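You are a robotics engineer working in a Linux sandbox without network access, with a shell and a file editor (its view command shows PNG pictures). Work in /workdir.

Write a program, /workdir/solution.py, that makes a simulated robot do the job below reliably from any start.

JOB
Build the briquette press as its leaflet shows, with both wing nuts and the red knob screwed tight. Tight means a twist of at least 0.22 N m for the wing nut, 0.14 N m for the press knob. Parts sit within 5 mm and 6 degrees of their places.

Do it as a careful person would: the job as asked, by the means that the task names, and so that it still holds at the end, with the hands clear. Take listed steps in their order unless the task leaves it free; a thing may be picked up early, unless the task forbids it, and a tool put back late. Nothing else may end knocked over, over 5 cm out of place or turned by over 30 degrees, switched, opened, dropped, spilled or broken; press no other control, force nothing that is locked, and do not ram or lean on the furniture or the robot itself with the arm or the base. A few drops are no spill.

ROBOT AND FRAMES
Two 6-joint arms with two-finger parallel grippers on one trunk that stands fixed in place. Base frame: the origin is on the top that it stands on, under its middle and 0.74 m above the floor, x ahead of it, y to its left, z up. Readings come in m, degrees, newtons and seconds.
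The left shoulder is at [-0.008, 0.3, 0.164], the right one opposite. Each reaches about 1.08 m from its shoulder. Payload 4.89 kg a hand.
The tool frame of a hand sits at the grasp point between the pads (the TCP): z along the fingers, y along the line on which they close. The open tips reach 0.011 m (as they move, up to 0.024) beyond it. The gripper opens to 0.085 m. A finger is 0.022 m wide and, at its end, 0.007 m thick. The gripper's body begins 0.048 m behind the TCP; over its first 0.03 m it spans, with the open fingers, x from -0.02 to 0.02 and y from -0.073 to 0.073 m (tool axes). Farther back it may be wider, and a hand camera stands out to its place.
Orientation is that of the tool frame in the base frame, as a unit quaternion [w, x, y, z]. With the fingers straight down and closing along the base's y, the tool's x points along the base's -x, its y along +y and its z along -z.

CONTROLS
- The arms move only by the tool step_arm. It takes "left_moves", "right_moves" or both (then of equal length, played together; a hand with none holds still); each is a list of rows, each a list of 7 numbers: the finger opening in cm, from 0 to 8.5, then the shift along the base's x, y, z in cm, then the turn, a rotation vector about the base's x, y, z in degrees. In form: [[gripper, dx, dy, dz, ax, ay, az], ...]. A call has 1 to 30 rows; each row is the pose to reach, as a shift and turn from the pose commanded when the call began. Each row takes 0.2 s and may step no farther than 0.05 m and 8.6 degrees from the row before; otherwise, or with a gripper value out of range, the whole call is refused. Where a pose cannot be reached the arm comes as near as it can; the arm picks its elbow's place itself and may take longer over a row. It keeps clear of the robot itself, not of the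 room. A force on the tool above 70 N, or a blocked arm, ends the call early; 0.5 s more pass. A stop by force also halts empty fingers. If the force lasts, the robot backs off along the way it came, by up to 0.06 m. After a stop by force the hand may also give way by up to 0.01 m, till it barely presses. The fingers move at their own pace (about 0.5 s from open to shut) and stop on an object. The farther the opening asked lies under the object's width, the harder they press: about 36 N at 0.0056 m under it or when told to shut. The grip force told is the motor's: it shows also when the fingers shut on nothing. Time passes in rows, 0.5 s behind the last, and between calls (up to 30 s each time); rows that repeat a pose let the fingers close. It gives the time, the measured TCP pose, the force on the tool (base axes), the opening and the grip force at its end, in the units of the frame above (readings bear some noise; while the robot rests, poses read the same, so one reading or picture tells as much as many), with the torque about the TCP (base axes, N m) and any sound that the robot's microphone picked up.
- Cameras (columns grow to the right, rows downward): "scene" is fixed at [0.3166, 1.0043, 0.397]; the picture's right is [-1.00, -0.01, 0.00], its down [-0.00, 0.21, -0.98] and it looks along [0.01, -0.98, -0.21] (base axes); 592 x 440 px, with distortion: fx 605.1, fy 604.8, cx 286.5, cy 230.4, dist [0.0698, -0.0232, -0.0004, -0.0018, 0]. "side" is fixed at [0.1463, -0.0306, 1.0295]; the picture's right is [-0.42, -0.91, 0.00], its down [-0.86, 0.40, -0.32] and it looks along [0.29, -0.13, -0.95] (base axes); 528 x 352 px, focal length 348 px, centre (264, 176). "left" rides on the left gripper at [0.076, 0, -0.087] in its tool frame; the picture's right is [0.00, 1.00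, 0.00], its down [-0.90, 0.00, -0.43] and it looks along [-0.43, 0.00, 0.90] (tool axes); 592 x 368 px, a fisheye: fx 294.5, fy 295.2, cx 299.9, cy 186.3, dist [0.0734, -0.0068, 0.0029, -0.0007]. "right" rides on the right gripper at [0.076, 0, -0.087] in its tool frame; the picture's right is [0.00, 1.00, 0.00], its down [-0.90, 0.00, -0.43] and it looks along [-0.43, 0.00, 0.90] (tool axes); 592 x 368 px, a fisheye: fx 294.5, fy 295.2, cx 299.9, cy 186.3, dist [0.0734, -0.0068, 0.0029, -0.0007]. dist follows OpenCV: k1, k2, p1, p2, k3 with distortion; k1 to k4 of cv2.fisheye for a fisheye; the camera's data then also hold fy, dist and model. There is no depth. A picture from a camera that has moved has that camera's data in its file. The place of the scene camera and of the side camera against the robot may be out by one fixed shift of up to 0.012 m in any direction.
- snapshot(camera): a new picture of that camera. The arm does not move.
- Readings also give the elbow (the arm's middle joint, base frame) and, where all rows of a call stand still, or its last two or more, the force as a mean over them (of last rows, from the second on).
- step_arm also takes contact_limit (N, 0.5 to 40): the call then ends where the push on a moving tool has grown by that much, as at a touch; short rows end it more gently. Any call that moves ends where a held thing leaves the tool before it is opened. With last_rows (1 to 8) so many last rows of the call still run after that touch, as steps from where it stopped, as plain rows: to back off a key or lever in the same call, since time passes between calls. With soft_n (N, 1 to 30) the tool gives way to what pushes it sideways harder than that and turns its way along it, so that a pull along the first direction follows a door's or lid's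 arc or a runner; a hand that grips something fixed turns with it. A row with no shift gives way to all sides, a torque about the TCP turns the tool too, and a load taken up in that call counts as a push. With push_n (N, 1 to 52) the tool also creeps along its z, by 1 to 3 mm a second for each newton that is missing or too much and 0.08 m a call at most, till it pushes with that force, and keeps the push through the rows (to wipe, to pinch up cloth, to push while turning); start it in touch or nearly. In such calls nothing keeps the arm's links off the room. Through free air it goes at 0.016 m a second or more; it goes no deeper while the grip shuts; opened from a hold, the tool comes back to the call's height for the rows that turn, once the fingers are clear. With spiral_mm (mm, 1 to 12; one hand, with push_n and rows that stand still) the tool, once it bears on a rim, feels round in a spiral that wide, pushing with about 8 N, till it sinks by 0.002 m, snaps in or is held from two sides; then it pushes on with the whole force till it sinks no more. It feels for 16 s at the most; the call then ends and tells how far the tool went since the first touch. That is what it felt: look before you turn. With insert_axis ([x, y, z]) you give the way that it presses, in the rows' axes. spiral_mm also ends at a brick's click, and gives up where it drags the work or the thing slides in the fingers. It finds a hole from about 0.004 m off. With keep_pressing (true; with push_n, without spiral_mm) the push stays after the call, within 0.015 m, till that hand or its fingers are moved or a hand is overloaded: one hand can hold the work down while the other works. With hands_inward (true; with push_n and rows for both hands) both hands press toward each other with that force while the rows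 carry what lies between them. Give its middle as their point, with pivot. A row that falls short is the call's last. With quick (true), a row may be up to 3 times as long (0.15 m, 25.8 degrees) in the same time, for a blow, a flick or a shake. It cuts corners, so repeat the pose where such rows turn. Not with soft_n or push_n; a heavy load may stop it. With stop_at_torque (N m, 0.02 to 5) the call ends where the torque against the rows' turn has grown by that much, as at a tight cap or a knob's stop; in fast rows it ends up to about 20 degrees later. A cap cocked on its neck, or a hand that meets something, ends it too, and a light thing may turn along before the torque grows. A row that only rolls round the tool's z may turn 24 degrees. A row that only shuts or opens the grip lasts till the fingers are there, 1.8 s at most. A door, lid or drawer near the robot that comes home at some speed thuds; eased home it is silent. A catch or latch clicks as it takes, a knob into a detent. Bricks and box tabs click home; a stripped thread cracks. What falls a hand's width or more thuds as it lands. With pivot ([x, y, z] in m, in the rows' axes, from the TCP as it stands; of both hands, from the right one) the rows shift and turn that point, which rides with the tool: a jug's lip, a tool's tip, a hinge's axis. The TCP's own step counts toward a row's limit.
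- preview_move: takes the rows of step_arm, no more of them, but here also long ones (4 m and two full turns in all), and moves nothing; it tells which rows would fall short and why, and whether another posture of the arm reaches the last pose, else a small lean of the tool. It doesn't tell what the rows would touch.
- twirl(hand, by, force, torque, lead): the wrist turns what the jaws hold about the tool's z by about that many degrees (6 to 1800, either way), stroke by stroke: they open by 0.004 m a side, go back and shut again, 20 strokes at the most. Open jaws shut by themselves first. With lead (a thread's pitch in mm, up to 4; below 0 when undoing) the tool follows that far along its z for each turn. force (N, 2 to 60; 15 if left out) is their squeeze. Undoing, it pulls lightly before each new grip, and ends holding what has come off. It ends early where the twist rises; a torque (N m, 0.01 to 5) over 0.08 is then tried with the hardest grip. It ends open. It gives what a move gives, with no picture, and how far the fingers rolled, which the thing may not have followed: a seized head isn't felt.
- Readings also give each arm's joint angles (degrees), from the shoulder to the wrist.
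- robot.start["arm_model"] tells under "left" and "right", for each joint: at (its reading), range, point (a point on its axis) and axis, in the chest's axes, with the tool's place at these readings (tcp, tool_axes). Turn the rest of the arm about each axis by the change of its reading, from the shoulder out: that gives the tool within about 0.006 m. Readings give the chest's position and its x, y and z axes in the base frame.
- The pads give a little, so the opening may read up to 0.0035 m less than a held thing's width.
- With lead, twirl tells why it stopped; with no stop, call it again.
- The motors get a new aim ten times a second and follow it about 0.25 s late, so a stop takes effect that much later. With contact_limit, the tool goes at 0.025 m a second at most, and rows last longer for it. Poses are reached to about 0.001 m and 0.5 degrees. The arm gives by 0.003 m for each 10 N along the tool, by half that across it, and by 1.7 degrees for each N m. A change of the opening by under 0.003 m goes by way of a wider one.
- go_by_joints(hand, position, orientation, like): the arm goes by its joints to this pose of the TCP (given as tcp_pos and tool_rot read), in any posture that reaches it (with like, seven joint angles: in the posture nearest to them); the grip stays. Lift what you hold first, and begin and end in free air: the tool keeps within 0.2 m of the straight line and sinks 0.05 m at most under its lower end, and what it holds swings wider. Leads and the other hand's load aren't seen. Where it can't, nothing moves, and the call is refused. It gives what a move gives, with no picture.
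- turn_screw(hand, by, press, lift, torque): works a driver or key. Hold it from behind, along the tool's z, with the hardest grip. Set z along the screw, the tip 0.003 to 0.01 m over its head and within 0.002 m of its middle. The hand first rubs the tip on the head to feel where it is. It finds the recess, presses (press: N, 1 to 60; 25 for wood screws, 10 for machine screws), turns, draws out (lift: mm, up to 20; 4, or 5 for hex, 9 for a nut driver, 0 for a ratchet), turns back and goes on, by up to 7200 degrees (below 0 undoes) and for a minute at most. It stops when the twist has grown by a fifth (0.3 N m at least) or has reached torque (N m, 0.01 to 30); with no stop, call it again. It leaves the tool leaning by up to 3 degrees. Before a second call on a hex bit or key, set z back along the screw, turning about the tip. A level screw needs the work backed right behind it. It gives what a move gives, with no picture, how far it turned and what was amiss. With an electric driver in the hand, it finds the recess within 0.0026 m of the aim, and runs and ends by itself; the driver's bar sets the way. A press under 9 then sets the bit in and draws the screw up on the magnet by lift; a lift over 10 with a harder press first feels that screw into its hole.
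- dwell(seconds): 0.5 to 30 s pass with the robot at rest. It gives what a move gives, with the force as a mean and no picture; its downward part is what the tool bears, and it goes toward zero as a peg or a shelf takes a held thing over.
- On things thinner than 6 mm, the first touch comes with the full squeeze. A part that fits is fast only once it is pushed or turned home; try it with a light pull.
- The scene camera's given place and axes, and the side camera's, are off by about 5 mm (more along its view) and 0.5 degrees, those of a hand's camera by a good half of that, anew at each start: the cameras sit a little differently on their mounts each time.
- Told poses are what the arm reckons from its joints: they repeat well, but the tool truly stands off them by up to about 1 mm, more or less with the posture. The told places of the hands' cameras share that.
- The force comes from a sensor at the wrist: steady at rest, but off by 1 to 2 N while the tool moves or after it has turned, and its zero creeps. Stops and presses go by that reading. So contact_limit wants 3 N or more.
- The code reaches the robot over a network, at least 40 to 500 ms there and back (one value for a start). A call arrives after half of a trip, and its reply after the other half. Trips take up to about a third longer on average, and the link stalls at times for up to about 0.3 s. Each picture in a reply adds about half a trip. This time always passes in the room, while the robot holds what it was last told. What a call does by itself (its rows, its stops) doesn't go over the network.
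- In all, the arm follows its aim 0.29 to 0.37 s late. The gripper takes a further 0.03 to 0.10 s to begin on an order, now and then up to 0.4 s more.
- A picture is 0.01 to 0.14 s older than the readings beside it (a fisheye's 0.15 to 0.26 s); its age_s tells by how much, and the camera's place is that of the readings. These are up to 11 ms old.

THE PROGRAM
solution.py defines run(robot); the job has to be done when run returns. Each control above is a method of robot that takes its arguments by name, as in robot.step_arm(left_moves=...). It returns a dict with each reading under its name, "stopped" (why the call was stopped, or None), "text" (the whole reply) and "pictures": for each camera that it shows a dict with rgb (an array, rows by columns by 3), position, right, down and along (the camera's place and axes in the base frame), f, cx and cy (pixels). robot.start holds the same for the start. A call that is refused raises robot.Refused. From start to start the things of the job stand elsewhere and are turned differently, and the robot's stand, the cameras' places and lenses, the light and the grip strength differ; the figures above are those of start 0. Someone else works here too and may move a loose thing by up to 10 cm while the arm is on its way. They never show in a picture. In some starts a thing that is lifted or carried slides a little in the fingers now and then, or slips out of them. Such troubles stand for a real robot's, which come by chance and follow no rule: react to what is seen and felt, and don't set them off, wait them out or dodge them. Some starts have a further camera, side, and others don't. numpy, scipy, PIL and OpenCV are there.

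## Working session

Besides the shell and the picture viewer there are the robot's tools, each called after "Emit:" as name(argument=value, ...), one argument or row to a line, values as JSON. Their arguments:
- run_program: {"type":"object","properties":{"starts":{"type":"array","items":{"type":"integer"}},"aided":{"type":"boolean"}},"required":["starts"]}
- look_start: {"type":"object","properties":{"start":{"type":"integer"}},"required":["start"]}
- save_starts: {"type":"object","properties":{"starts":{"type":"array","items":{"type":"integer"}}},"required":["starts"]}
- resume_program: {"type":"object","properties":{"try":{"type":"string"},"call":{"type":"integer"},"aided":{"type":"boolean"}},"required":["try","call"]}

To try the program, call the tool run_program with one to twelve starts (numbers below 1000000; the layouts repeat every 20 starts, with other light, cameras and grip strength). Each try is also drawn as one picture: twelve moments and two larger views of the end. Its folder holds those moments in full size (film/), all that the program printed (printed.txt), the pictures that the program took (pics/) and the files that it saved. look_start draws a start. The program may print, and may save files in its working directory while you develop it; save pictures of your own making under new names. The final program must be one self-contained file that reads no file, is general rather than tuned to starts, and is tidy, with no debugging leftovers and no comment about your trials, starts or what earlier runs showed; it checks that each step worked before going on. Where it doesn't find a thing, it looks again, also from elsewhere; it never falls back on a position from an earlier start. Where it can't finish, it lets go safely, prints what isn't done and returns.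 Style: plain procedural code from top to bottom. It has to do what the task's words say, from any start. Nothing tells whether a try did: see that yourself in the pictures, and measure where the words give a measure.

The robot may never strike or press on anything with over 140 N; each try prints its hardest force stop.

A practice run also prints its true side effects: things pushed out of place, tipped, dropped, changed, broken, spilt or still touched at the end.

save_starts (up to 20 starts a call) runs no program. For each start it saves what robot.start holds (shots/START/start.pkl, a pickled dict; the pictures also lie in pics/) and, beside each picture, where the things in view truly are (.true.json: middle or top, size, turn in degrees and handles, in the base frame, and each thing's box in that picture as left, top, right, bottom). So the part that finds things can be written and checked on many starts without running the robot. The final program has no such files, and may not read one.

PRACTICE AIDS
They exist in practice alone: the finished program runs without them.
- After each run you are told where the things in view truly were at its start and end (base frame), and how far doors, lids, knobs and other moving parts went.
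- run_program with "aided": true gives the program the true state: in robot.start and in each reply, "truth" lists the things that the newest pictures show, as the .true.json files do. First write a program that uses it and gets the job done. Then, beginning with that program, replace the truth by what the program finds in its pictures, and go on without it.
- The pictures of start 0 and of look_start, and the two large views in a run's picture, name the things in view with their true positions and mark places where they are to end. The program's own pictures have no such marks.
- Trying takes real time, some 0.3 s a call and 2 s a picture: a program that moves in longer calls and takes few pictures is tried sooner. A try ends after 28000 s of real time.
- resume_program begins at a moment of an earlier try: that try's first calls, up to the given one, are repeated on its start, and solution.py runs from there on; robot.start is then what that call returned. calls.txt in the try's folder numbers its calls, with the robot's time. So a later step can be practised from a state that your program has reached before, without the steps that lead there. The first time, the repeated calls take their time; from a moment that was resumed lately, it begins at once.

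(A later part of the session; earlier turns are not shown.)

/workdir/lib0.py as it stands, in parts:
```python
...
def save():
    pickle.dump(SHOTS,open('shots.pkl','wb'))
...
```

```bash
cd /workdir && cat t_lasts.py && python t_lasts.py 041 && python t_lasts.py 038 && ls runs/041_start3007 && tail -25 runs/041_start3007/calls.txt | cut -c1-260
```

```text
import sys,glob,os
from PIL import Image,ImageDraw
runs=sorted(glob.glob(f'runs/{sys.argv[1]}_*'))
W,H=480,300
S=Image.new('RGB',(W*3,H*((len(runs)+2)//3)))
for i,r in enumerate(runs):
    p=max(glob.glob(r+'/pics/*.png'),key=lambda p:int(os.path.basename(p).split('_')[0]))
    im=Image.open(p).convert('RGB').resize((W,H))
    ImageDraw.Draw(im).text((W-90,H-14),r.split('_')[1],fill=(255,255,255))
    S.paste(im,(i%3*W,i//3*H))
S.save(f'v/lasts_{sys.argv[1]}.png')
calls.txt
film
film.png
pics
printed.txt
solution.py
545 1252.0 s step_arm
546 1253.3 s step_arm
547 1256.0 s step_arm
548 1257.5 s step_arm
549 1261.9 s step_arm
550 1263.2 s step_arm
551 1265.8 s step_arm
552 1267.7 s step_arm
553 1272.4 s step_arm
554 1273.7 s step_arm
555 1276.4 s step_arm
556 1278.6 s step_arm
557 1280.0 s step_arm
558 1281.3 s step_arm
559 1283.3 s step_arm
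560 1284.8 s step_arm
561 1286.1 s step_arm
562 1287.4 s step_arm
563 1288.7 s step_arm
564 1290.0 s step_arm
565 1291.3 s step_arm
566 1293.1 s step_arm
567 1294.8 s step_arm
568 1295.0 s snapshot
569 1297.1 s step_arm
```

View /workdir/v/lasts_041.png

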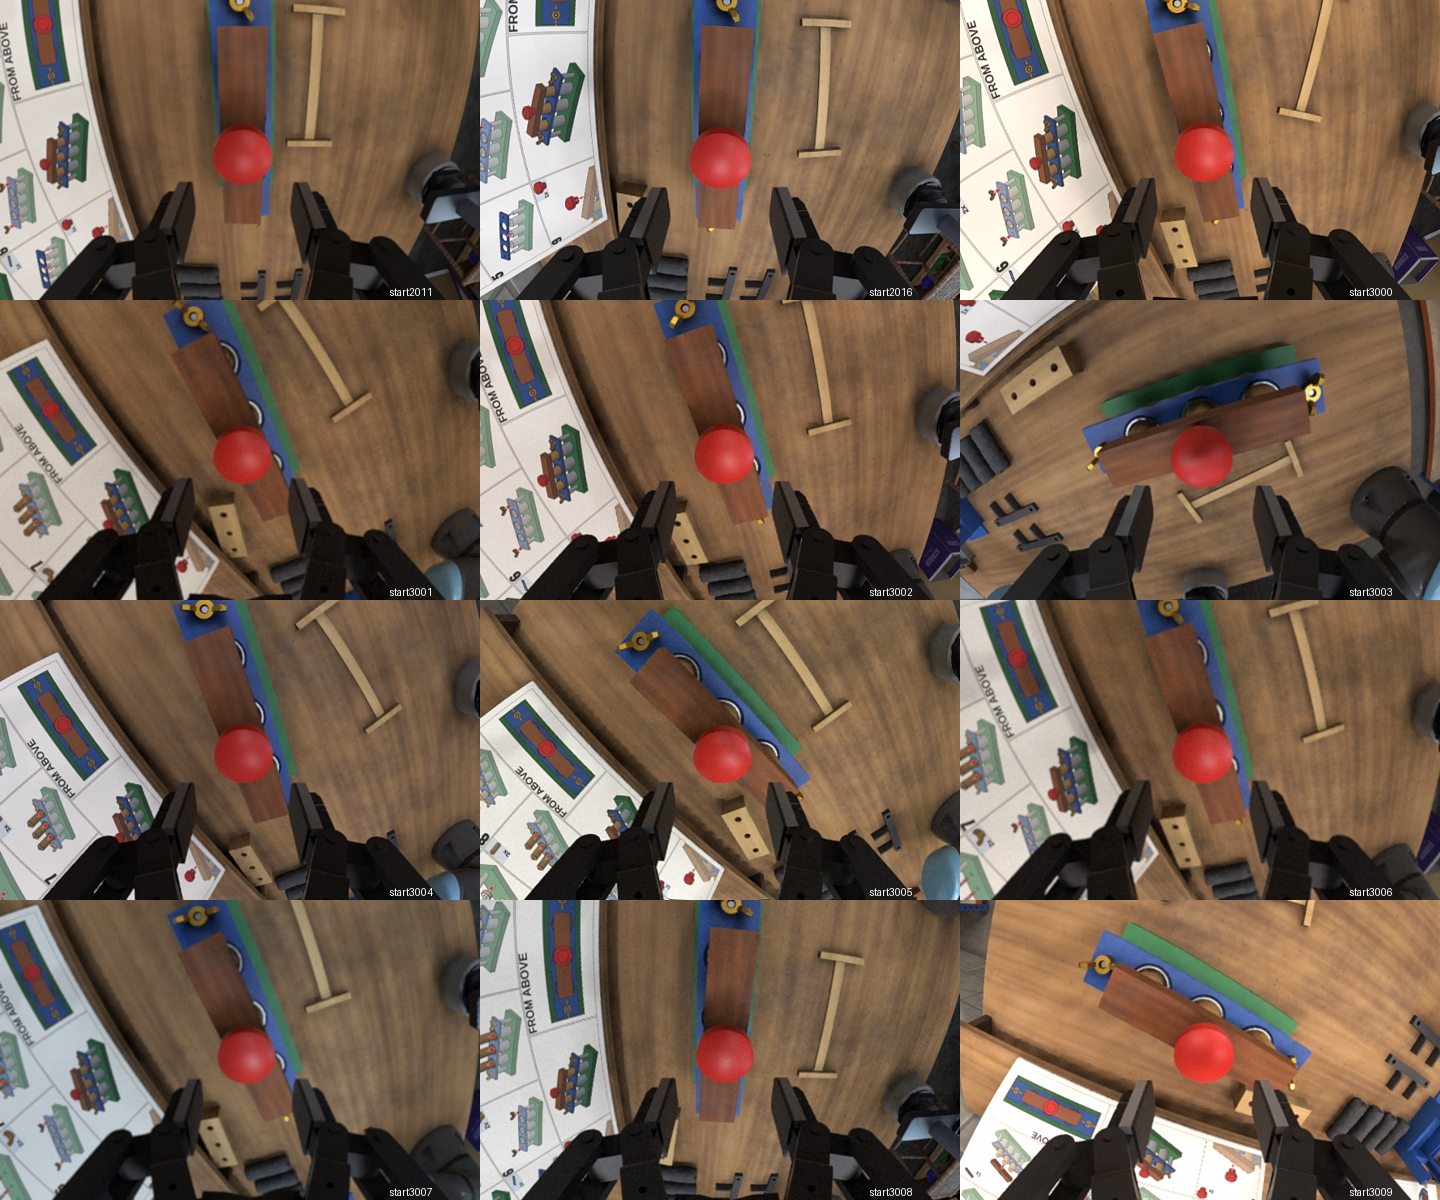

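View /workdir/v/lasts_038.png

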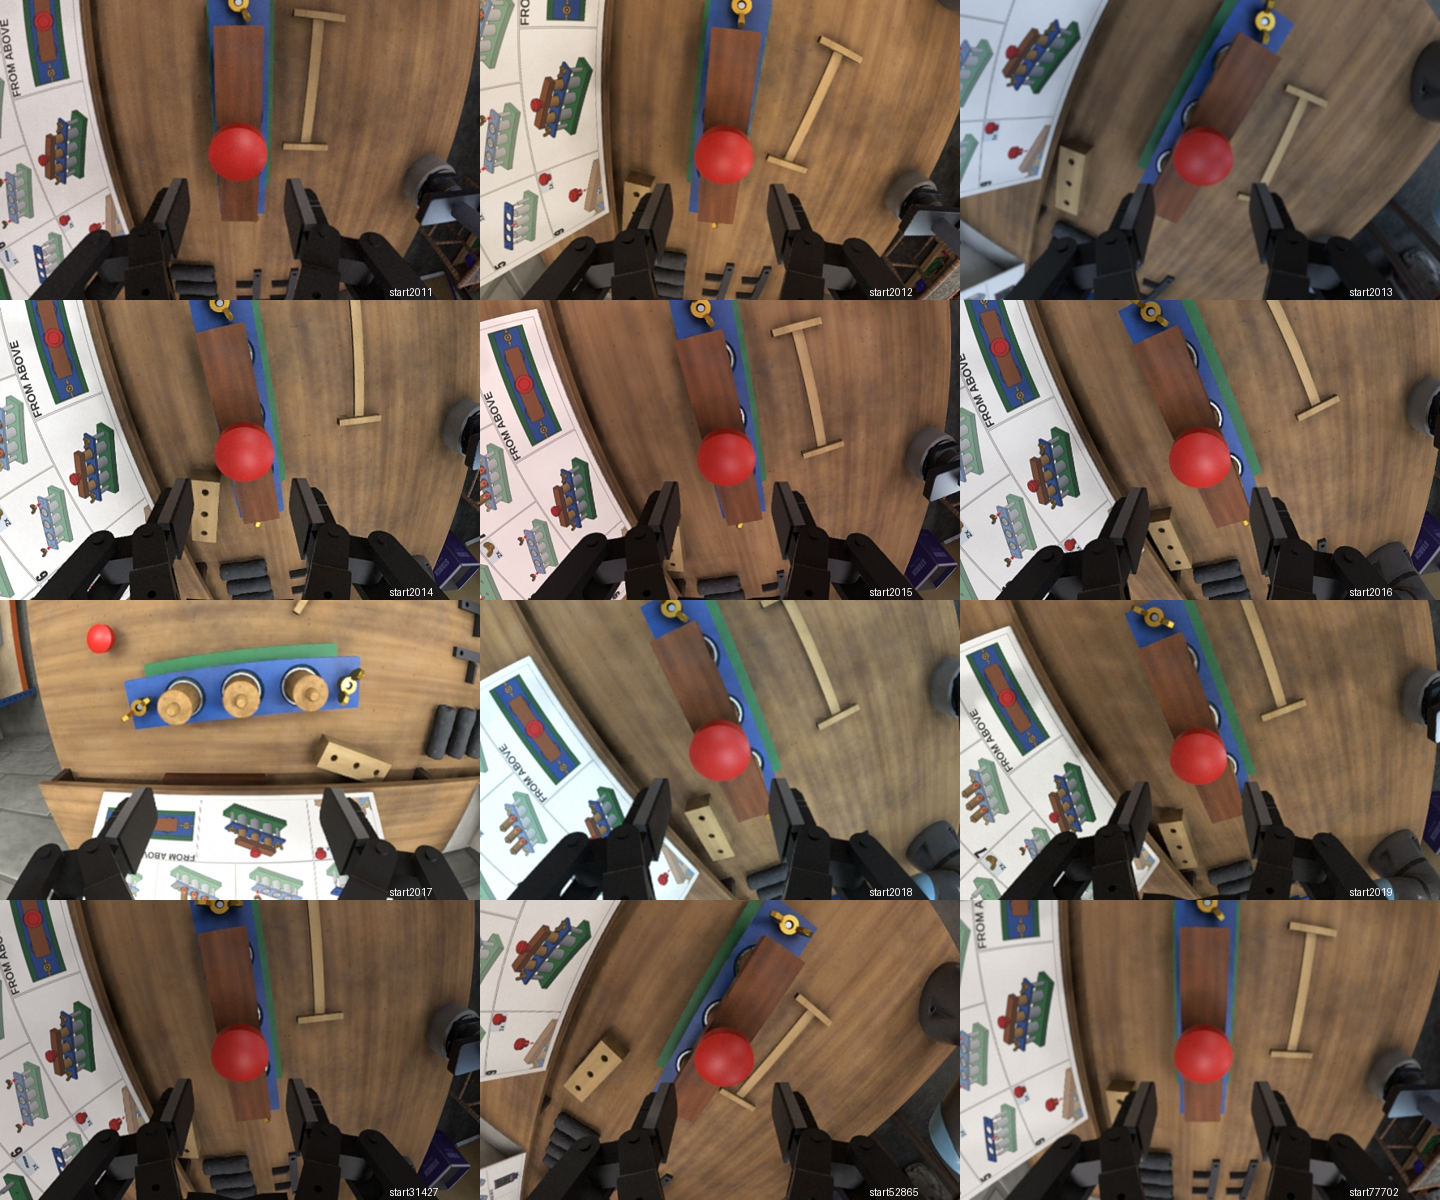

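View /workdir/runs/041_start3007/film.png

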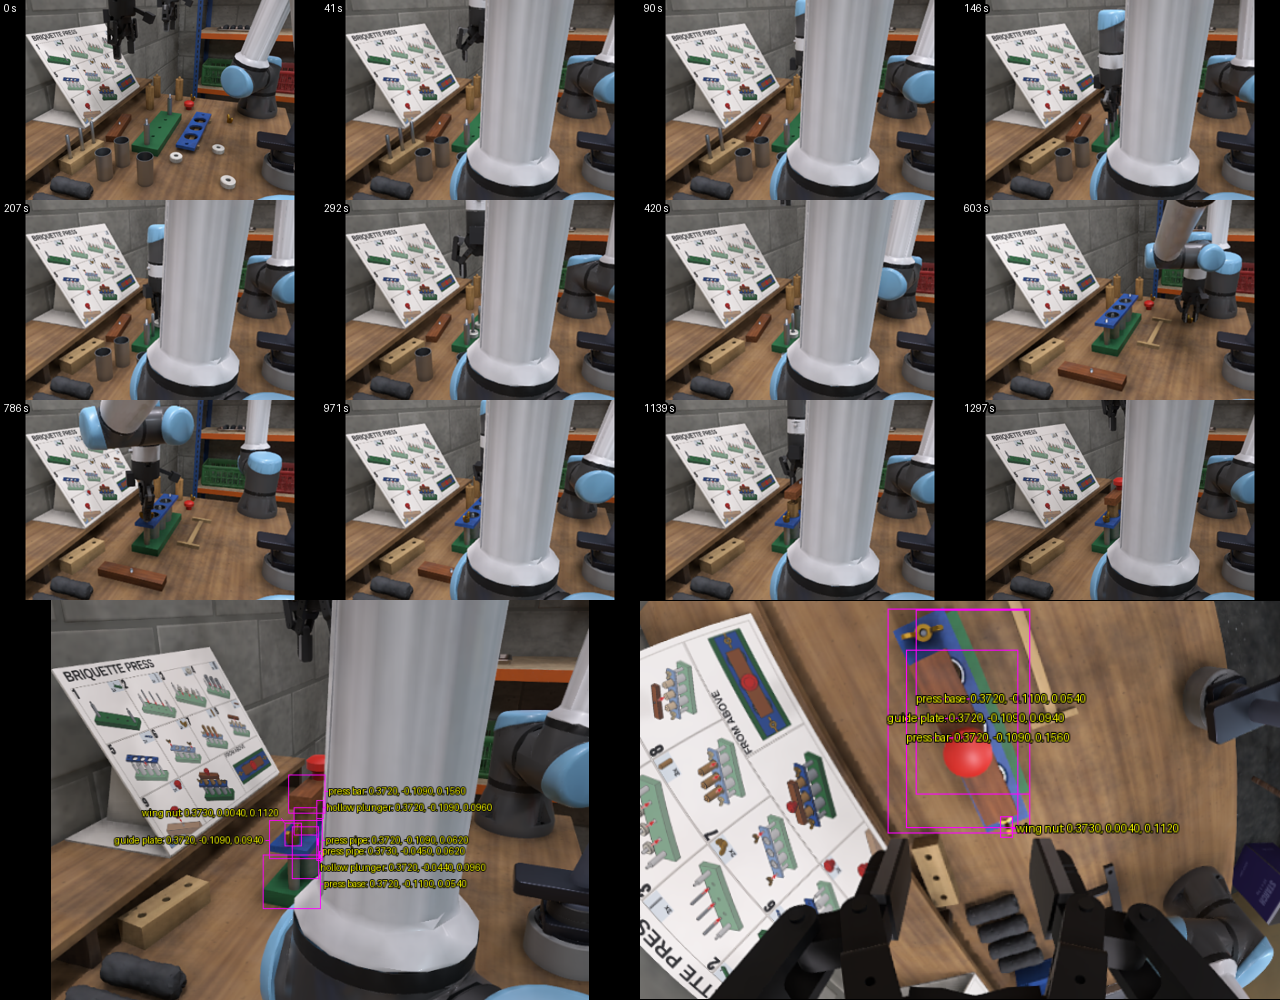

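Emit:
run_program(
  starts=[2017,3010,3011,3012,3013,3014,3015,3016,3017,3018,3019],
)

```text
start 2017: the program ran to its end; ended at 1180 s after 511 calls; force stops 0; side effects: none; picture: runs/042_start2017/film.png
truly, at the start (base frame, m): press base middle [0.398, -0.129, 0.054], turned -84.0 degrees; core pin middle [0.539, 0.095, 0.055], turned -109.0 degrees; ejector disc middle [0.26, 0.049, 0.008], turned -98.0 degrees; press pipe middle [0.312, 0.115, 0.038], turned -94.0 degrees; hollow plunger middle [0.494, -0.313, 0.056], turned -109.0 degrees; core pin middle [0.525, 0.054, 0.055], turned -109.0 degrees; ejector disc middle [0.2, 0.074, 0.008], turned -67.0 degrees; press pipe middle [0.421, 0.08, 0.038], turned -65.0 degrees; hollow plunger middle [0.396, -0.399, 0.056], turned -76.0 degrees; core pin middle [0.511, 0.012, 0.055], turned -109.0 degrees; ejector disc middle [0.325, 0.059, 0.008], turned -90.0 degrees; press pipe middle [0.358, 0.186, 0.038], turned -93.0 degrees; hollow plunger middle [0.451, -0.457, 0.056], turned -95.0 degrees; guide plate middle [0.224, -0.12, 0.017], turned -120.0 degrees; press bar middle [0.505, -0.138, 0.016], turned -91.0 degrees; wing nut middle [0.18, -0.314, 0.013], turned -44.0 degrees
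truly, at the end (base frame, m): press base middle [0.397, -0.128, 0.054], turned -84.0 degrees; ejector disc middle [0.397, -0.129, 0.032], turned -131.0 degrees; press pipe middle [0.398, -0.129, 0.062], turned -128.0 degrees; hollow plunger middle [0.39, -0.065, 0.096], turned -97.0 degrees; core pin middle [0.397, -0.128, 0.054], turned -114.0 degrees; ejector disc middle [0.391, -0.065, 0.032], turned -89.0 degrees; press pipe middle [0.403, -0.193, 0.062], turned -61.0 degrees; hollow plunger middle [0.397, -0.13, 0.096], turned -60.0 degrees; core pin middle [0.404, -0.192, 0.054], turned -124.0 degrees; ejector disc middle [0.404, -0.193, 0.032], turned -122.0 degrees; press pipe middle [0.391, -0.065, 0.062], turned -116.0 degrees; hollow plunger middle [0.404, -0.193, 0.096], turned 6.0 degrees; guide plate middle [0.397, -0.129, 0.094], turned -84.0 degrees; press bar middle [0.397, -0.129, 0.156], turned -85.0 degrees; wing nut middle [0.41, -0.242, 0.112], turned -60.0 degrees; wing nut middle [0.385, -0.015, 0.112], turned 85.0 degrees
The press is built, with both wing nuts and the knob tight.

start 3010: the program ran to its end; ended at 1098 s after 529 calls; force stops 0; side effects: none; picture: runs/042_start3010/film.png
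truly, at the start (base frame, m): press base middle [0.386, -0.161, 0.054], turned -97.0 degrees; core pin middle [0.503, 0.079, 0.055], turned -84.0 degrees; ejector disc middle [0.138, -0.079, 0.008], turned -121.0 degrees; press pipe middle [0.319, 0.175, 0.038], turned -96.0 degrees; hollow plunger middle [0.401, -0.357, 0.056], turned -99.0 degrees; core pin middle [0.507, 0.035, 0.055], turned -84.0 degrees; ejector disc middle [0.247, 0.078, 0.008], turned -59.0 degrees; press pipe middle [0.429, 0.022, 0.038], turned -104.0 degrees; hollow plunger middle [0.313, -0.45, 0.056], turned -98.0 degrees; core pin middle [0.512, -0.009, 0.055], turned -84.0 degrees; ejector disc middle [0.309, 0.043, 0.008], turned -75.0 degrees; press pipe middle [0.409, 0.13, 0.038], turned -108.0 degrees; hollow plunger middle [0.523, -0.424, 0.056], turned -89.0 degrees; guide plate middle [0.231, -0.15, 0.017], turned -99.0 degrees; press bar middle [0.503, -0.229, 0.016], turned -92.0 degrees; wing nut middle [0.169, -0.333, 0.013], turned -77.0 degrees
truly, at the end (base frame, m): press base middle [0.386, -0.161, 0.054], turned -97.0 degrees; core pin middle [0.394, -0.098, 0.054], turned -89.0 degrees; ejector disc middle [0.387, -0.161, 0.032], turned -145.0 degrees; press pipe middle [0.395, -0.097, 0.062], turned -127.0 degrees; hollow plunger middle [0.393, -0.097, 0.096], turned -114.0 degrees; core pin middle [0.386, -0.162, 0.054], turned -97.0 degrees; ejector disc middle [0.395, -0.098, 0.032], turned -85.0 degrees; press pipe middle [0.379, -0.225, 0.062], turned -99.0 degrees; hollow plunger middle [0.381, -0.225, 0.096], turned -42.0 degrees; core pin middle [0.379, -0.225, 0.054], turned -96.0 degrees; ejector disc middle [0.378, -0.225, 0.032], turned -81.0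 degrees; press pipe middle [0.387, -0.162, 0.062], turned -136.0 degrees; hollow plunger middle [0.386, -0.161, 0.096], turned -57.0 degrees; guide plate middle [0.387, -0.161, 0.094], turned -97.0 degrees; press bar middle [0.387, -0.161, 0.156], turned -96.0 degrees; wing nut middle [0.372, -0.274, 0.112], turned -76.0 degrees
Trouble with a nut: the fingers did not close on it.
The press is built, with both wing nuts and the knob tight.

start 3011: the program ran to its end; ended at 1332 s after 608 calls; force stops 0; side effects: none; picture: runs/042_start3011/film.png
truly, at the start (base frame, m): press base middle [0.358, -0.143, 0.054], turned -89.0 degrees; core pin middle [0.526, 0.155, 0.055], turned -112.0 degrees; ejector disc middle [0.158, -0.043, 0.008], turned -108.0 degrees; press pipe middle [0.325, 0.119, 0.038], turned -78.0 degrees; hollow plunger middle [0.482, -0.295, 0.056], turned -71.0 degrees; core pin middle [0.51, 0.114, 0.055], turned -112.0 degrees; ejector disc middle [0.232, 0.008, 0.008], turned -78.0 degrees; press pipe middle [0.394, 0.039, 0.038], turned -74.0 degrees; hollow plunger middle [0.379, -0.439, 0.056], turned -65.0 degrees; core pin middle [0.493, 0.073, 0.055], turned -112.0 degrees; ejector disc middle [0.408, 0.102, 0.008], turned -106.0 degrees; press pipe middle [0.39, 0.171, 0.038], turned -97.0 degrees; hollow plunger middle [0.509, -0.399, 0.056], turned -119.0 degrees; guide plate middle [0.256, -0.169, 0.017], turned -91.0 degrees; press bar middle [0.495, -0.14, 0.016], turned -73.0 degrees; wing nut middle [0.171, -0.309, 0.013], turned -37.0 degrees
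truly, at the end (base frame, m): press base middle [0.357, -0.143, 0.054], turned -89.0 degrees; core pin middle [0.357, -0.079, 0.054], turned -120.0 degrees; ejector disc middle [0.357, -0.144, 0.032], turned -140.0 degrees; press pipe middle [0.356, -0.144, 0.062], turned -109.0 degrees; hollow plunger middle [0.356, -0.078, 0.096], turned -81.0 degrees; core pin middle [0.357, -0.143, 0.054], turned -130.0 degrees; ejector disc middle [0.356, -0.207, 0.032], turned -79.0 degrees; press pipe middle [0.356, -0.208, 0.062], turned -110.0 degrees; hollow plunger middle [0.357, -0.208, 0.096], turned 27.0 degrees; core pin middle [0.357, -0.207, 0.054], turned -129.0 degrees; ejector disc middle [0.358, -0.079, 0.032], turned -128.0 degrees; press pipe middle [0.357, -0.079, 0.062], turned -113.0 degrees; hollow plunger middle [0.356, -0.144, 0.096], turned -78.0 degrees; guide plate middle [0.356, -0.144, 0.094], turned -90.0 degrees; press bar middle [0.356, -0.143, 0.156], turned -90.0 degrees; wing nut middle [0.358, -0.257, 0.112], turned -63.0 degrees
Trouble with a bar: it left the fingers.
Trouble with a bar: it does not show in its seat.
The press is built, with both wing nuts and the knob tight.

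start 3012: the program ran to its end; ended at 1087 s after 486 calls; force stops 0; side effects: none; picture: runs/042_start3012/film.png
truly, at the start (base frame, m): press base middle [0.395, -0.11, 0.054], turned -89.0 degrees; core pin middle [0.524, 0.146, 0.055], turned -96.0 degrees; ejector disc middle [0.259, 0.07, 0.008], turned -95.0 degrees; press pipe middle [0.35, 0.131, 0.038], turned -105.0 degrees; hollow plunger middle [0.414, -0.319, 0.056], turned -99.0 degrees; core pin middle [0.52, 0.102, 0.055], turned -96.0 degrees; ejector disc middle [0.247, 0.16, 0.008], turned -83.0 degrees; press pipe middle [0.451, 0.093, 0.038], turned -93.0 degrees; hollow plunger middle [0.402, -0.415, 0.056], turned -60.0 degrees; core pin middle [0.515, 0.058, 0.055], turned -96.0 degrees; ejector disc middle [0.369, 0.065, 0.008], turned -90.0 degrees; press pipe middle [0.418, 0.158, 0.038], turned -94.0 degrees; hollow plunger middle [0.504, -0.417, 0.056], turned -82.0 degrees; guide plate middle [0.261, -0.119, 0.017], turned -100.0 degrees; press bar middle [0.513, -0.224, 0.016], turned -76.0 degrees; wing nut middle [0.143, -0.306, 0.013], turned -99.0 degrees
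truly, at the end (base frame, m): press base middle [0.395, -0.111, 0.054], turned -89.0 degrees; core pin middle [0.394, -0.047, 0.054], turned -99.0 degrees; ejector disc middle [0.395, -0.11, 0.032], turned -123.0 degrees; press pipe middle [0.395, -0.111, 0.062], turned -135.0 degrees; hollow plunger middle [0.394, -0.046, 0.096], turned -106.0 degrees; core pin middle [0.395, -0.11, 0.054], turned -109.0 degrees; ejector disc middle [0.394, -0.046, 0.032], turned -114.0 degrees; press pipe middle [0.395, -0.175, 0.062], turned -93.0 degrees; hollow plunger middle [0.395, -0.11, 0.096], turned -8.0 degrees; core pin middle [0.397, -0.175, 0.054], turned -108.0 degrees; ejector disc middle [0.396, -0.175, 0.032], turned -109.0 degrees; press pipe middle [0.394, -0.047, 0.062], turned -113.0 degrees; hollow plunger middle [0.395, -0.175, 0.096], turned -45.0 degrees; guide plate middle [0.396, -0.111, 0.094], turned -89.0 degrees; press bar middle [0.394, -0.11, 0.156], turned -91.0 degrees; wing nut middle [0.398, -0.225, 0.112], turned -68.0 degrees
The press is built, with both wing nuts and the knob tight.

start 3013: the program ran to its end; ended at 1016 s after 487 calls; force stops 0; side effects: none; picture: runs/042_start3013/film.png
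truly, at the start (base frame, m): press base middle [0.392, -0.137, 0.054], turned -87.0 degrees; core pin middle [0.506, 0.132, 0.055], turned -80.0 degrees; ejector disc middle [0.241, 0.037, 0.008], turned -82.0 degrees; press pipe middle [0.341, 0.171, 0.038], turned -117.0 degrees; hollow plunger middle [0.505, -0.275, 0.056], turned -64.0 degrees; core pin middle [0.514, 0.089, 0.055], turned -80.0 degrees; ejector disc middle [0.174, 0.047, 0.008], turned -69.0 degrees; press pipe middle [0.431, 0.052, 0.038], turned -75.0 degrees; hollow plunger middle [0.44, -0.322, 0.056], turned -53.0 degrees; core pin middle [0.522, 0.046, 0.055], turned -80.0 degrees; ejector disc middle [0.364, 0.054, 0.008], turned -90.0 degrees; press pipe middle [0.439, 0.142, 0.038], turned -107.0 degrees; hollow plunger middle [0.417, -0.453, 0.056], turned -93.0 degrees; guide plate middle [0.245, -0.135, 0.017], turned -75.0 degrees; press bar middle [0.506, -0.125, 0.016], turned -79.0 degrees; wing nut middle [0.193, -0.309, 0.013], turned -92.0 degrees
truly, at the end (base frame, m): press base middle [0.392, -0.138, 0.054], turned -87.0 degrees; core pin middle [0.389, -0.074, 0.054], turned -87.0 degrees; press pipe middle [0.39, -0.073, 0.062], turned -146.0 degrees; hollow plunger middle [0.389, -0.073, 0.096], turned -147.0 degrees; core pin middle [0.392, -0.138, 0.054], turned -87.0 degrees; ejector disc middle [0.39, -0.074, 0.032], turned -106.0 degrees; press pipe middle [0.395, -0.202, 0.062], turned -72.0 degrees; hollow plunger middle [0.392, -0.139, 0.096], turned -40.0 degrees; core pin middle [0.395, -0.202, 0.054], turned -97.0 degrees; ejector disc middle [0.395, -0.202, 0.032], turned -92.0 degrees; press pipe middle [0.393, -0.138, 0.062], turned -135.0 degrees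; hollow plunger middle [0.397, -0.202, 0.096], turned 12.0 degrees; guide plate middle [0.392, -0.137, 0.094], turned -87.0 degrees; press bar middle [0.392, -0.138, 0.156], turned -87.0 degrees; wing nut middle [0.398, -0.252, 0.112], turned -77.0 degrees; wing nut middle [0.387, -0.024, 0.112], turned 5.0 degrees
The press is built, with both wing nuts and the knob tight.

start 3014: the program ran to its end; ended at 978 s after 500 calls; force stops 0; side effects: none; picture: runs/042_start3014/film.png
truly, at the start (base frame, m): press base middle [0.399, -0.112, 0.054], turned -91.0 degrees; core pin middle [0.513, 0.095, 0.055], turned -108.0 degrees; ejector disc middle [0.185, 0.062, 0.008], turned -97.0 degrees; press pipe middle [0.337, 0.162, 0.038], turned -80.0 degrees; hollow plunger middle [0.32, -0.228, 0.056], turned -86.0 degrees; core pin middle [0.5, 0.053, 0.055], turned -108.0 degrees; ejector disc middle [0.241, 0.148, 0.008], turned -87.0 degrees; press pipe middle [0.412, 0.085, 0.038], turned -99.0 degrees; hollow plunger middle [0.487, -0.307, 0.056], turned -64.0 degrees; core pin middle [0.487, 0.012, 0.055], turned -108.0 degrees; ejector disc middle [0.3, 0.097, 0.008], turned -84.0 degrees; press pipe middle [0.459, 0.17, 0.038], turned -83.0 degrees; hollow plunger middle [0.407, -0.401, 0.056], turned -53.0 degrees; guide plate middle [0.222, -0.143, 0.017], turned -93.0 degrees; press bar middle [0.514, -0.13, 0.016], turned -83.0 degrees; wing nut middle [0.275, -0.355, 0.013], turned -88.0 degrees
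truly, at the end (base frame, m): press base middle [0.398, -0.113, 0.054], turned -91.0 degrees; core pin middle [0.399, -0.048, 0.054], turned -111.0 degrees; ejector disc middle [0.398, -0.113, 0.032], turned -136.0 degrees; press pipe middle [0.398, -0.113, 0.062], turned -111.0 degrees; hollow plunger middle [0.398, -0.049, 0.096], turned -16.0 degrees; core pin middle [0.398, -0.113, 0.054], turned -110.0 degrees; ejector disc middle [0.4, -0.049, 0.032], turned -120.0 degrees; press pipe middle [0.398, -0.177, 0.062], turned -100.0 degrees; hollow plunger middle [0.399, -0.113, 0.096], turned -65.0 degrees; core pin middle [0.397, -0.177, 0.054], turned -120.0 degrees; ejector disc middle [0.397, -0.177, 0.032], turned -97.0 degrees; press pipe middle [0.4, -0.049, 0.062], turned -94.0 degrees; hollow plunger middle [0.398, -0.177, 0.096], turned -46.0 degrees; guide plate middle [0.398, -0.113, 0.094], turned -91.0 degrees; press bar middle [0.398, -0.113, 0.156], turned 89.0 degrees; wing nut middle [0.4, 0.001, 0.112], turned -65.0 degrees
The press is built, with both wing nuts and the knob tight.

start 3015: the program ran to its end; ended at 990 s after 490 calls; force stops 0; side effects: none; picture: runs/042_start3015/film.png
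truly, at the start (base frame, m): press base middle [0.364, -0.17, 0.054], turned -92.0 degrees; core pin middle [0.538, 0.119, 0.055], turned -105.0 degrees; ejector disc middle [0.198, 0.041, 0.008], turned -109.0 degrees; press pipe middle [0.332, 0.174, 0.038], turned -70.0 degrees; hollow plunger middle [0.417, -0.34, 0.056], turned -91.0 degrees; core pin middle [0.526, 0.077, 0.055], turned -105.0 degrees; ejector disc middle [0.231, 0.15, 0.008], turned -92.0 degrees; press pipe middle [0.43, 0.086, 0.038], turned -84.0 degrees; hollow plunger middle [0.41, -0.464, 0.056], turned -89.0 degrees; core pin middle [0.515, 0.035, 0.055], turned -105.0 degrees; ejector disc middle [0.337, 0.038, 0.008], turned -129.0 degrees; press pipe middle [0.448, 0.171, 0.038], turned -101.0 degrees; hollow plunger middle [0.493, -0.334, 0.056], turned -62.0 degrees; guide plate middle [0.235, -0.154, 0.017], turned -84.0 degrees; press bar middle [0.511, -0.2, 0.016], turned -99.0 degrees; wing nut middle [0.289, -0.338, 0.013], turned -77.0 degrees
truly, at the end (base frame, m): press base middle [0.364, -0.17, 0.054], turned -92.0 degrees; core pin middle [0.366, -0.105, 0.054], turned -113.0 degrees; ejector disc middle [0.364, -0.169, 0.032], turned -150.0 degrees; press pipe middle [0.364, -0.169, 0.062], turned -102.0 degrees; hollow plunger middle [0.365, -0.105, 0.096], turned -107.0 degrees; core pin middle [0.364, -0.17, 0.054], turned -122.0 degrees; ejector disc middle [0.366, -0.105, 0.032], turned -148.0 degrees; press pipe middle [0.362, -0.234, 0.062], turned -119.0 degrees; hollow plunger middle [0.363, -0.234, 0.096], turned -56.0 degrees; core pin middle [0.362, -0.234, 0.054], turned -122.0 degrees; ejector disc middle [0.362, -0.233, 0.032], turned 169.0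 degrees; press pipe middle [0.367, -0.105, 0.062], turned -133.0 degrees; hollow plunger middle [0.364, -0.169, 0.096], turned -64.0 degrees; guide plate middle [0.363, -0.17, 0.094], turned -92.0 degrees; press bar middle [0.363, -0.169, 0.156], turned -92.0 degrees; wing nut middle [0.36, -0.284, 0.112], turned -58.0 degrees
Trouble with a bar: the fingers did not close on it.
The press is built, with both wing nuts and the knob tight.

start 3016: the program ran to its end; ended at 1350 s after 619 calls; force stops 0; side effects: none; picture: runs/042_start3016/film.png
truly, at the start (base frame, m): press base middle [0.393, -0.112, 0.054], turned -85.0 degrees; core pin middle [0.529, 0.161, 0.055], turned -93.0 degrees; ejector disc middle [0.197, 0.047, 0.008], turned -111.0 degrees; press pipe middle [0.349, 0.121, 0.038], turned -86.0 degrees; hollow plunger middle [0.477, -0.313, 0.056], turned -59.0 degrees; core pin middle [0.527, 0.117, 0.055], turned -93.0 degrees; ejector disc middle [0.135, 0.068, 0.008], turned -71.0 degrees; press pipe middle [0.499, -0.001, 0.038], turned -75.0 degrees; hollow plunger middle [0.374, -0.449, 0.056], turned -75.0 degrees; core pin middle [0.525, 0.073, 0.055], turned -93.0 degrees; ejector disc middle [0.283, 0.078, 0.008], turned -85.0 degrees; press pipe middle [0.415, 0.175, 0.038], turned -86.0 degrees; hollow plunger middle [0.382, -0.319, 0.056], turned -54.0 degrees; guide plate middle [0.25, -0.146, 0.017], turned -79.0 degrees; press bar middle [0.53, -0.173, 0.016], turned -88.0 degrees; wing nut middle [0.215, -0.321, 0.013], turned -88.0 degrees
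truly, at the end (base frame, m): press base middle [0.393, -0.112, 0.054], turned -84.0 degrees; core pin middle [0.386, -0.048, 0.054], turned -95.0 degrees; ejector disc middle [0.393, -0.112, 0.032], turned -151.0 degrees; press pipe middle [0.393, -0.112, 0.062], turned -111.0 degrees; hollow plunger middle [0.393, -0.111, 0.096], turned 65.0 degrees; core pin middle [0.393, -0.112, 0.054], turned -105.0 degrees; ejector disc middle [0.387, -0.048, 0.032], turned -106.0 degrees; press pipe middle [0.398, -0.176, 0.062], turned -62.0 degrees; hollow plunger middle [0.4, -0.177, 0.096], turned 14.0 degrees; core pin middle [0.399, -0.176, 0.054], turned -104.0 degrees; ejector disc middle [0.398, -0.175, 0.032], turned -82.0 degrees; press pipe middle [0.387, -0.048, 0.062], turned -99.0 degrees; hollow plunger middle [0.387, -0.049, 0.096], turned -9.0 degrees; guide plate middle [0.393, -0.113, 0.094], turned -85.0 degrees; press bar middle [0.392, -0.113, 0.156], turned 96.0 degrees; wing nut middle [0.382, 0.001, 0.112], turned -60.0 degrees
Trouble with a pin: it left the fingers.
Trouble with a bar: it left the fingers.
Trouble with a bar: it left the fingers.
Trouble with a plunger: it left the fingers.
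The press is built, with both wing nuts and the knob tight.

start 3017: the program ran to its end; ended at 925 s after 489 calls; force stops 0; side effects: none; picture: runs/042_start3017/film.png
truly, at the start (base frame, m): press base middle [0.398, -0.129, 0.054], turned -84.0 degrees; core pin middle [0.539, 0.095, 0.055], turned -109.0 degrees; ejector disc middle [0.26, 0.049, 0.008], turned -98.0 degrees; press pipe middle [0.312, 0.115, 0.038], turned -94.0 degrees; hollow plunger middle [0.494, -0.313, 0.056], turned -109.0 degrees; core pin middle [0.525, 0.054, 0.055], turned -109.0 degrees; ejector disc middle [0.2, 0.074, 0.008], turned -67.0 degrees; press pipe middle [0.421, 0.08, 0.038], turned -65.0 degrees; hollow plunger middle [0.396, -0.399, 0.056], turned -76.0 degrees; core pin middle [0.511, 0.012, 0.055], turned -109.0 degrees; ejector disc middle [0.325, 0.059, 0.008], turned -90.0 degrees; press pipe middle [0.358, 0.186, 0.038], turned -93.0 degrees; hollow plunger middle [0.451, -0.457, 0.056], turned -95.0 degrees; guide plate middle [0.224, -0.12, 0.017], turned -120.0 degrees; press bar middle [0.505, -0.138, 0.016], turned -91.0 degrees; wing nut middle [0.18, -0.314, 0.013], turned -44.0 degrees
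truly, at the end (base frame, m): press base middle [0.398, -0.129, 0.054], turned -84.0 degrees; core pin middle [0.391, -0.065, 0.054], turned -117.0 degrees; ejector disc middle [0.398, -0.129, 0.032], turned -131.0 degrees; press pipe middle [0.398, -0.128, 0.062], turned -128.0 degrees; hollow plunger middle [0.39, -0.065, 0.096], turned -102.0 degrees; core pin middle [0.397, -0.129, 0.054], turned -108.0 degrees; ejector disc middle [0.392, -0.065, 0.032], turned -101.0 degrees; press pipe middle [0.404, -0.193, 0.062], turned -62.0 degrees; hollow plunger middle [0.398, -0.129, 0.096], turned -21.0 degrees; core pin middle [0.405, -0.192, 0.054], turned -125.0 degrees; ejector disc middle [0.404, -0.193, 0.032], turned -123.0 degrees; press pipe middle [0.392, -0.064, 0.062], turned -119.0 degrees; hollow plunger middle [0.405, -0.193, 0.096], turned -11.0 degrees; guide plate middle [0.398, -0.128, 0.094], turned -84.0 degrees; press bar middle [0.398, -0.129, 0.156], turned -85.0 degrees; wing nut middle [0.409, -0.242, 0.112], turned -66.0 degrees
Trouble with a plunger: it left the fingers.
The press is built, with both wing nuts and the knob tight.

start 3018: the program ran to its end; ended at 998 s after 513 calls; force stops 0; side effects: none; picture: runs/042_start3018/film.png
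truly, at the start (base frame, m): press base middle [0.377, -0.155, 0.054], turned -95.0 degrees; core pin middle [0.512, 0.089, 0.055], turned -98.0 degrees; ejector disc middle [0.156, -0.032, 0.008], turned -91.0 degrees; press pipe middle [0.333, 0.12, 0.038], turned -89.0 degrees; hollow plunger middle [0.422, -0.338, 0.056], turned -104.0 degrees; core pin middle [0.506, 0.045, 0.055], turned -98.0 degrees; ejector disc middle [0.24, 0.043, 0.008], turned -56.0 degrees; press pipe middle [0.413, 0.058, 0.038], turned -100.0 degrees; hollow plunger middle [0.35, -0.455, 0.056], turned -82.0 degrees; core pin middle [0.5, 0.002, 0.055], turned -98.0 degrees; ejector disc middle [0.323, 0.036, 0.008], turned -71.0 degrees; press pipe middle [0.446, 0.162, 0.038], turned -57.0 degrees; hollow plunger middle [0.49, -0.292, 0.056], turned -59.0 degrees; guide plate middle [0.237, -0.143, 0.017], turned -89.0 degrees; press bar middle [0.5, -0.155, 0.016], turned -104.0 degrees; wing nut middle [0.249, -0.321, 0.013], turned -97.0 degrees
truly, at the end (base frame, m): press base middle [0.377, -0.155, 0.054], turned -95.0 degrees; core pin middle [0.383, -0.091, 0.054], turned -105.0 degrees; ejector disc middle [0.383, -0.092, 0.032], turned -131.0 degrees; press pipe middle [0.378, -0.155, 0.062], turned -124.0 degrees; hollow plunger middle [0.377, -0.155, 0.096], turned -139.0 degrees; core pin middle [0.377, -0.155, 0.054], turned -104.0 degrees; ejector disc middle [0.377, -0.155, 0.032], turned -94.0 degrees; press pipe middle [0.37, -0.219, 0.062], turned -95.0 degrees; hollow plunger middle [0.37, -0.219, 0.096], turned 19.0 degrees; core pin middle [0.372, -0.219, 0.054], turned -115.0 degrees; ejector disc middle [0.371, -0.219, 0.032], turned -75.0 degrees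; press pipe middle [0.384, -0.091, 0.062], turned -73.0 degrees; hollow plunger middle [0.384, -0.091, 0.096], turned -37.0 degrees; guide plate middle [0.377, -0.154, 0.094], turned -95.0 degrees; press bar middle [0.377, -0.155, 0.156], turned -98.0 degrees; wing nut middle [0.387, -0.041, 0.112], turned -102.0 degrees
Trouble with a bar: it left the fingers.
The press is built, with both wing nuts and the knob tight.

start 3019: the program ran to its end; ended at 1068 s after 497 calls; force stops 0; side effects: none; picture: runs/042_start3019/film.png
truly, at the start (base frame, m): press base middle [0.381, -0.132, 0.054], turned -92.0 degrees; core pin middle [0.535, 0.138, 0.055], turned -102.0 degrees; ejector disc middle [0.267, 0.03, 0.008], turned -68.0 degrees; press pipe middle [0.34, 0.127, 0.038], turned -96.0 degrees; hollow plunger middle [0.493, -0.273, 0.056], turned -89.0 degrees; core pin middle [0.525, 0.095, 0.055], turned -102.0 degrees; ejector disc middle [0.214, 0.161, 0.008], turned -56.0 degrees; press pipe middle [0.413, 0.057, 0.038], turned -86.0 degrees; hollow plunger middle [0.431, -0.315, 0.056], turned -84.0 degrees; core pin middle [0.516, 0.052, 0.055], turned -102.0 degrees; ejector disc middle [0.341, 0.049, 0.008], turned -68.0 degrees; press pipe middle [0.453, 0.16, 0.038], turned -92.0 degrees; hollow plunger middle [0.406, -0.395, 0.056], turned -93.0 degrees; guide plate middle [0.269, -0.167, 0.017], turned -91.0 degrees; press bar middle [0.497, -0.106, 0.016], turned -81.0 degrees; wing nut middle [0.346, -0.42, 0.013], turned -83.0 degrees
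truly, at the end (base frame, m): press base middle [0.38, -0.133, 0.054], turned -92.0 degrees; core pin middle [0.382, -0.069, 0.054], turned -113.0 degrees; ejector disc middle [0.38, -0.133, 0.032], turned -108.0 degrees; press pipe middle [0.38, -0.133, 0.062], turned -128.0 degrees; hollow plunger middle [0.381, -0.069, 0.096], turned -94.0 degrees; core pin middle [0.38, -0.133, 0.054], turned -112.0 degrees; ejector disc middle [0.383, -0.069, 0.032], turned -91.0 degrees; press pipe middle [0.377, -0.198, 0.062], turned -112.0 degrees; hollow plunger middle [0.38, -0.133, 0.096], turned -136.0 degrees; core pin middle [0.377, -0.197, 0.054], turned -126.0 degrees; ejector disc middle [0.377, -0.197, 0.032], turned -104.0 degrees; press pipe middle [0.383, -0.069, 0.062], turned -114.0 degrees; hollow plunger middle [0.377, -0.197, 0.096], turned -25.0 degrees; guide plate middle [0.38, -0.134, 0.094], turned -92.0 degrees; press bar middle [0.379, -0.133, 0.156], turned -92.0 degrees; wing nut middle [0.375, -0.247, 0.112], turned -57.0 degrees
Trouble with a disc: the fingers did not close on it.
The press is built, with both wing nuts and the knob tight.
```

```bash
cd /workdir && python t_lasts.py 042 && ls runs/042_start3011/film | tr '\n' ' ' && python - <<'EOF'
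import glob,os
from PIL import Image,ImageDraw
runs=['041_start2011','041_start3002','041_start3008']+['042_start%d'%s for s in (3010,3011,3012,3015,3017,3019)]
W,H=370,230
S=Image.new('RGB',(W*4,H*len(runs)))
for i,r in enumerate(runs):
    ps=sorted(glob.glob(f'runs/{r}/pics/*.png'),key=lambda p:int(os.path.basename(p).split('_')[0]))
    for j,k in enumerate((-8,-6,-4,-2)):
        im=Image.open(ps[k]).convert('RGB').resize((W,H));ImageDraw.Draw(im).text((W-70,H-12),r[4:],fill=(255,255,255));S.paste(im,(j*W,i*H))
S.save('v/left_nuts.png')
EOF
```

```text
00_0s.png 01_37s.png 02_87s.png 03_142s.png 04_203s.png 05_288s.png 06_439s.png 07_601s.png 08_784s.png 09_970s.png 10_1152s.png 11_1332s.png 
```

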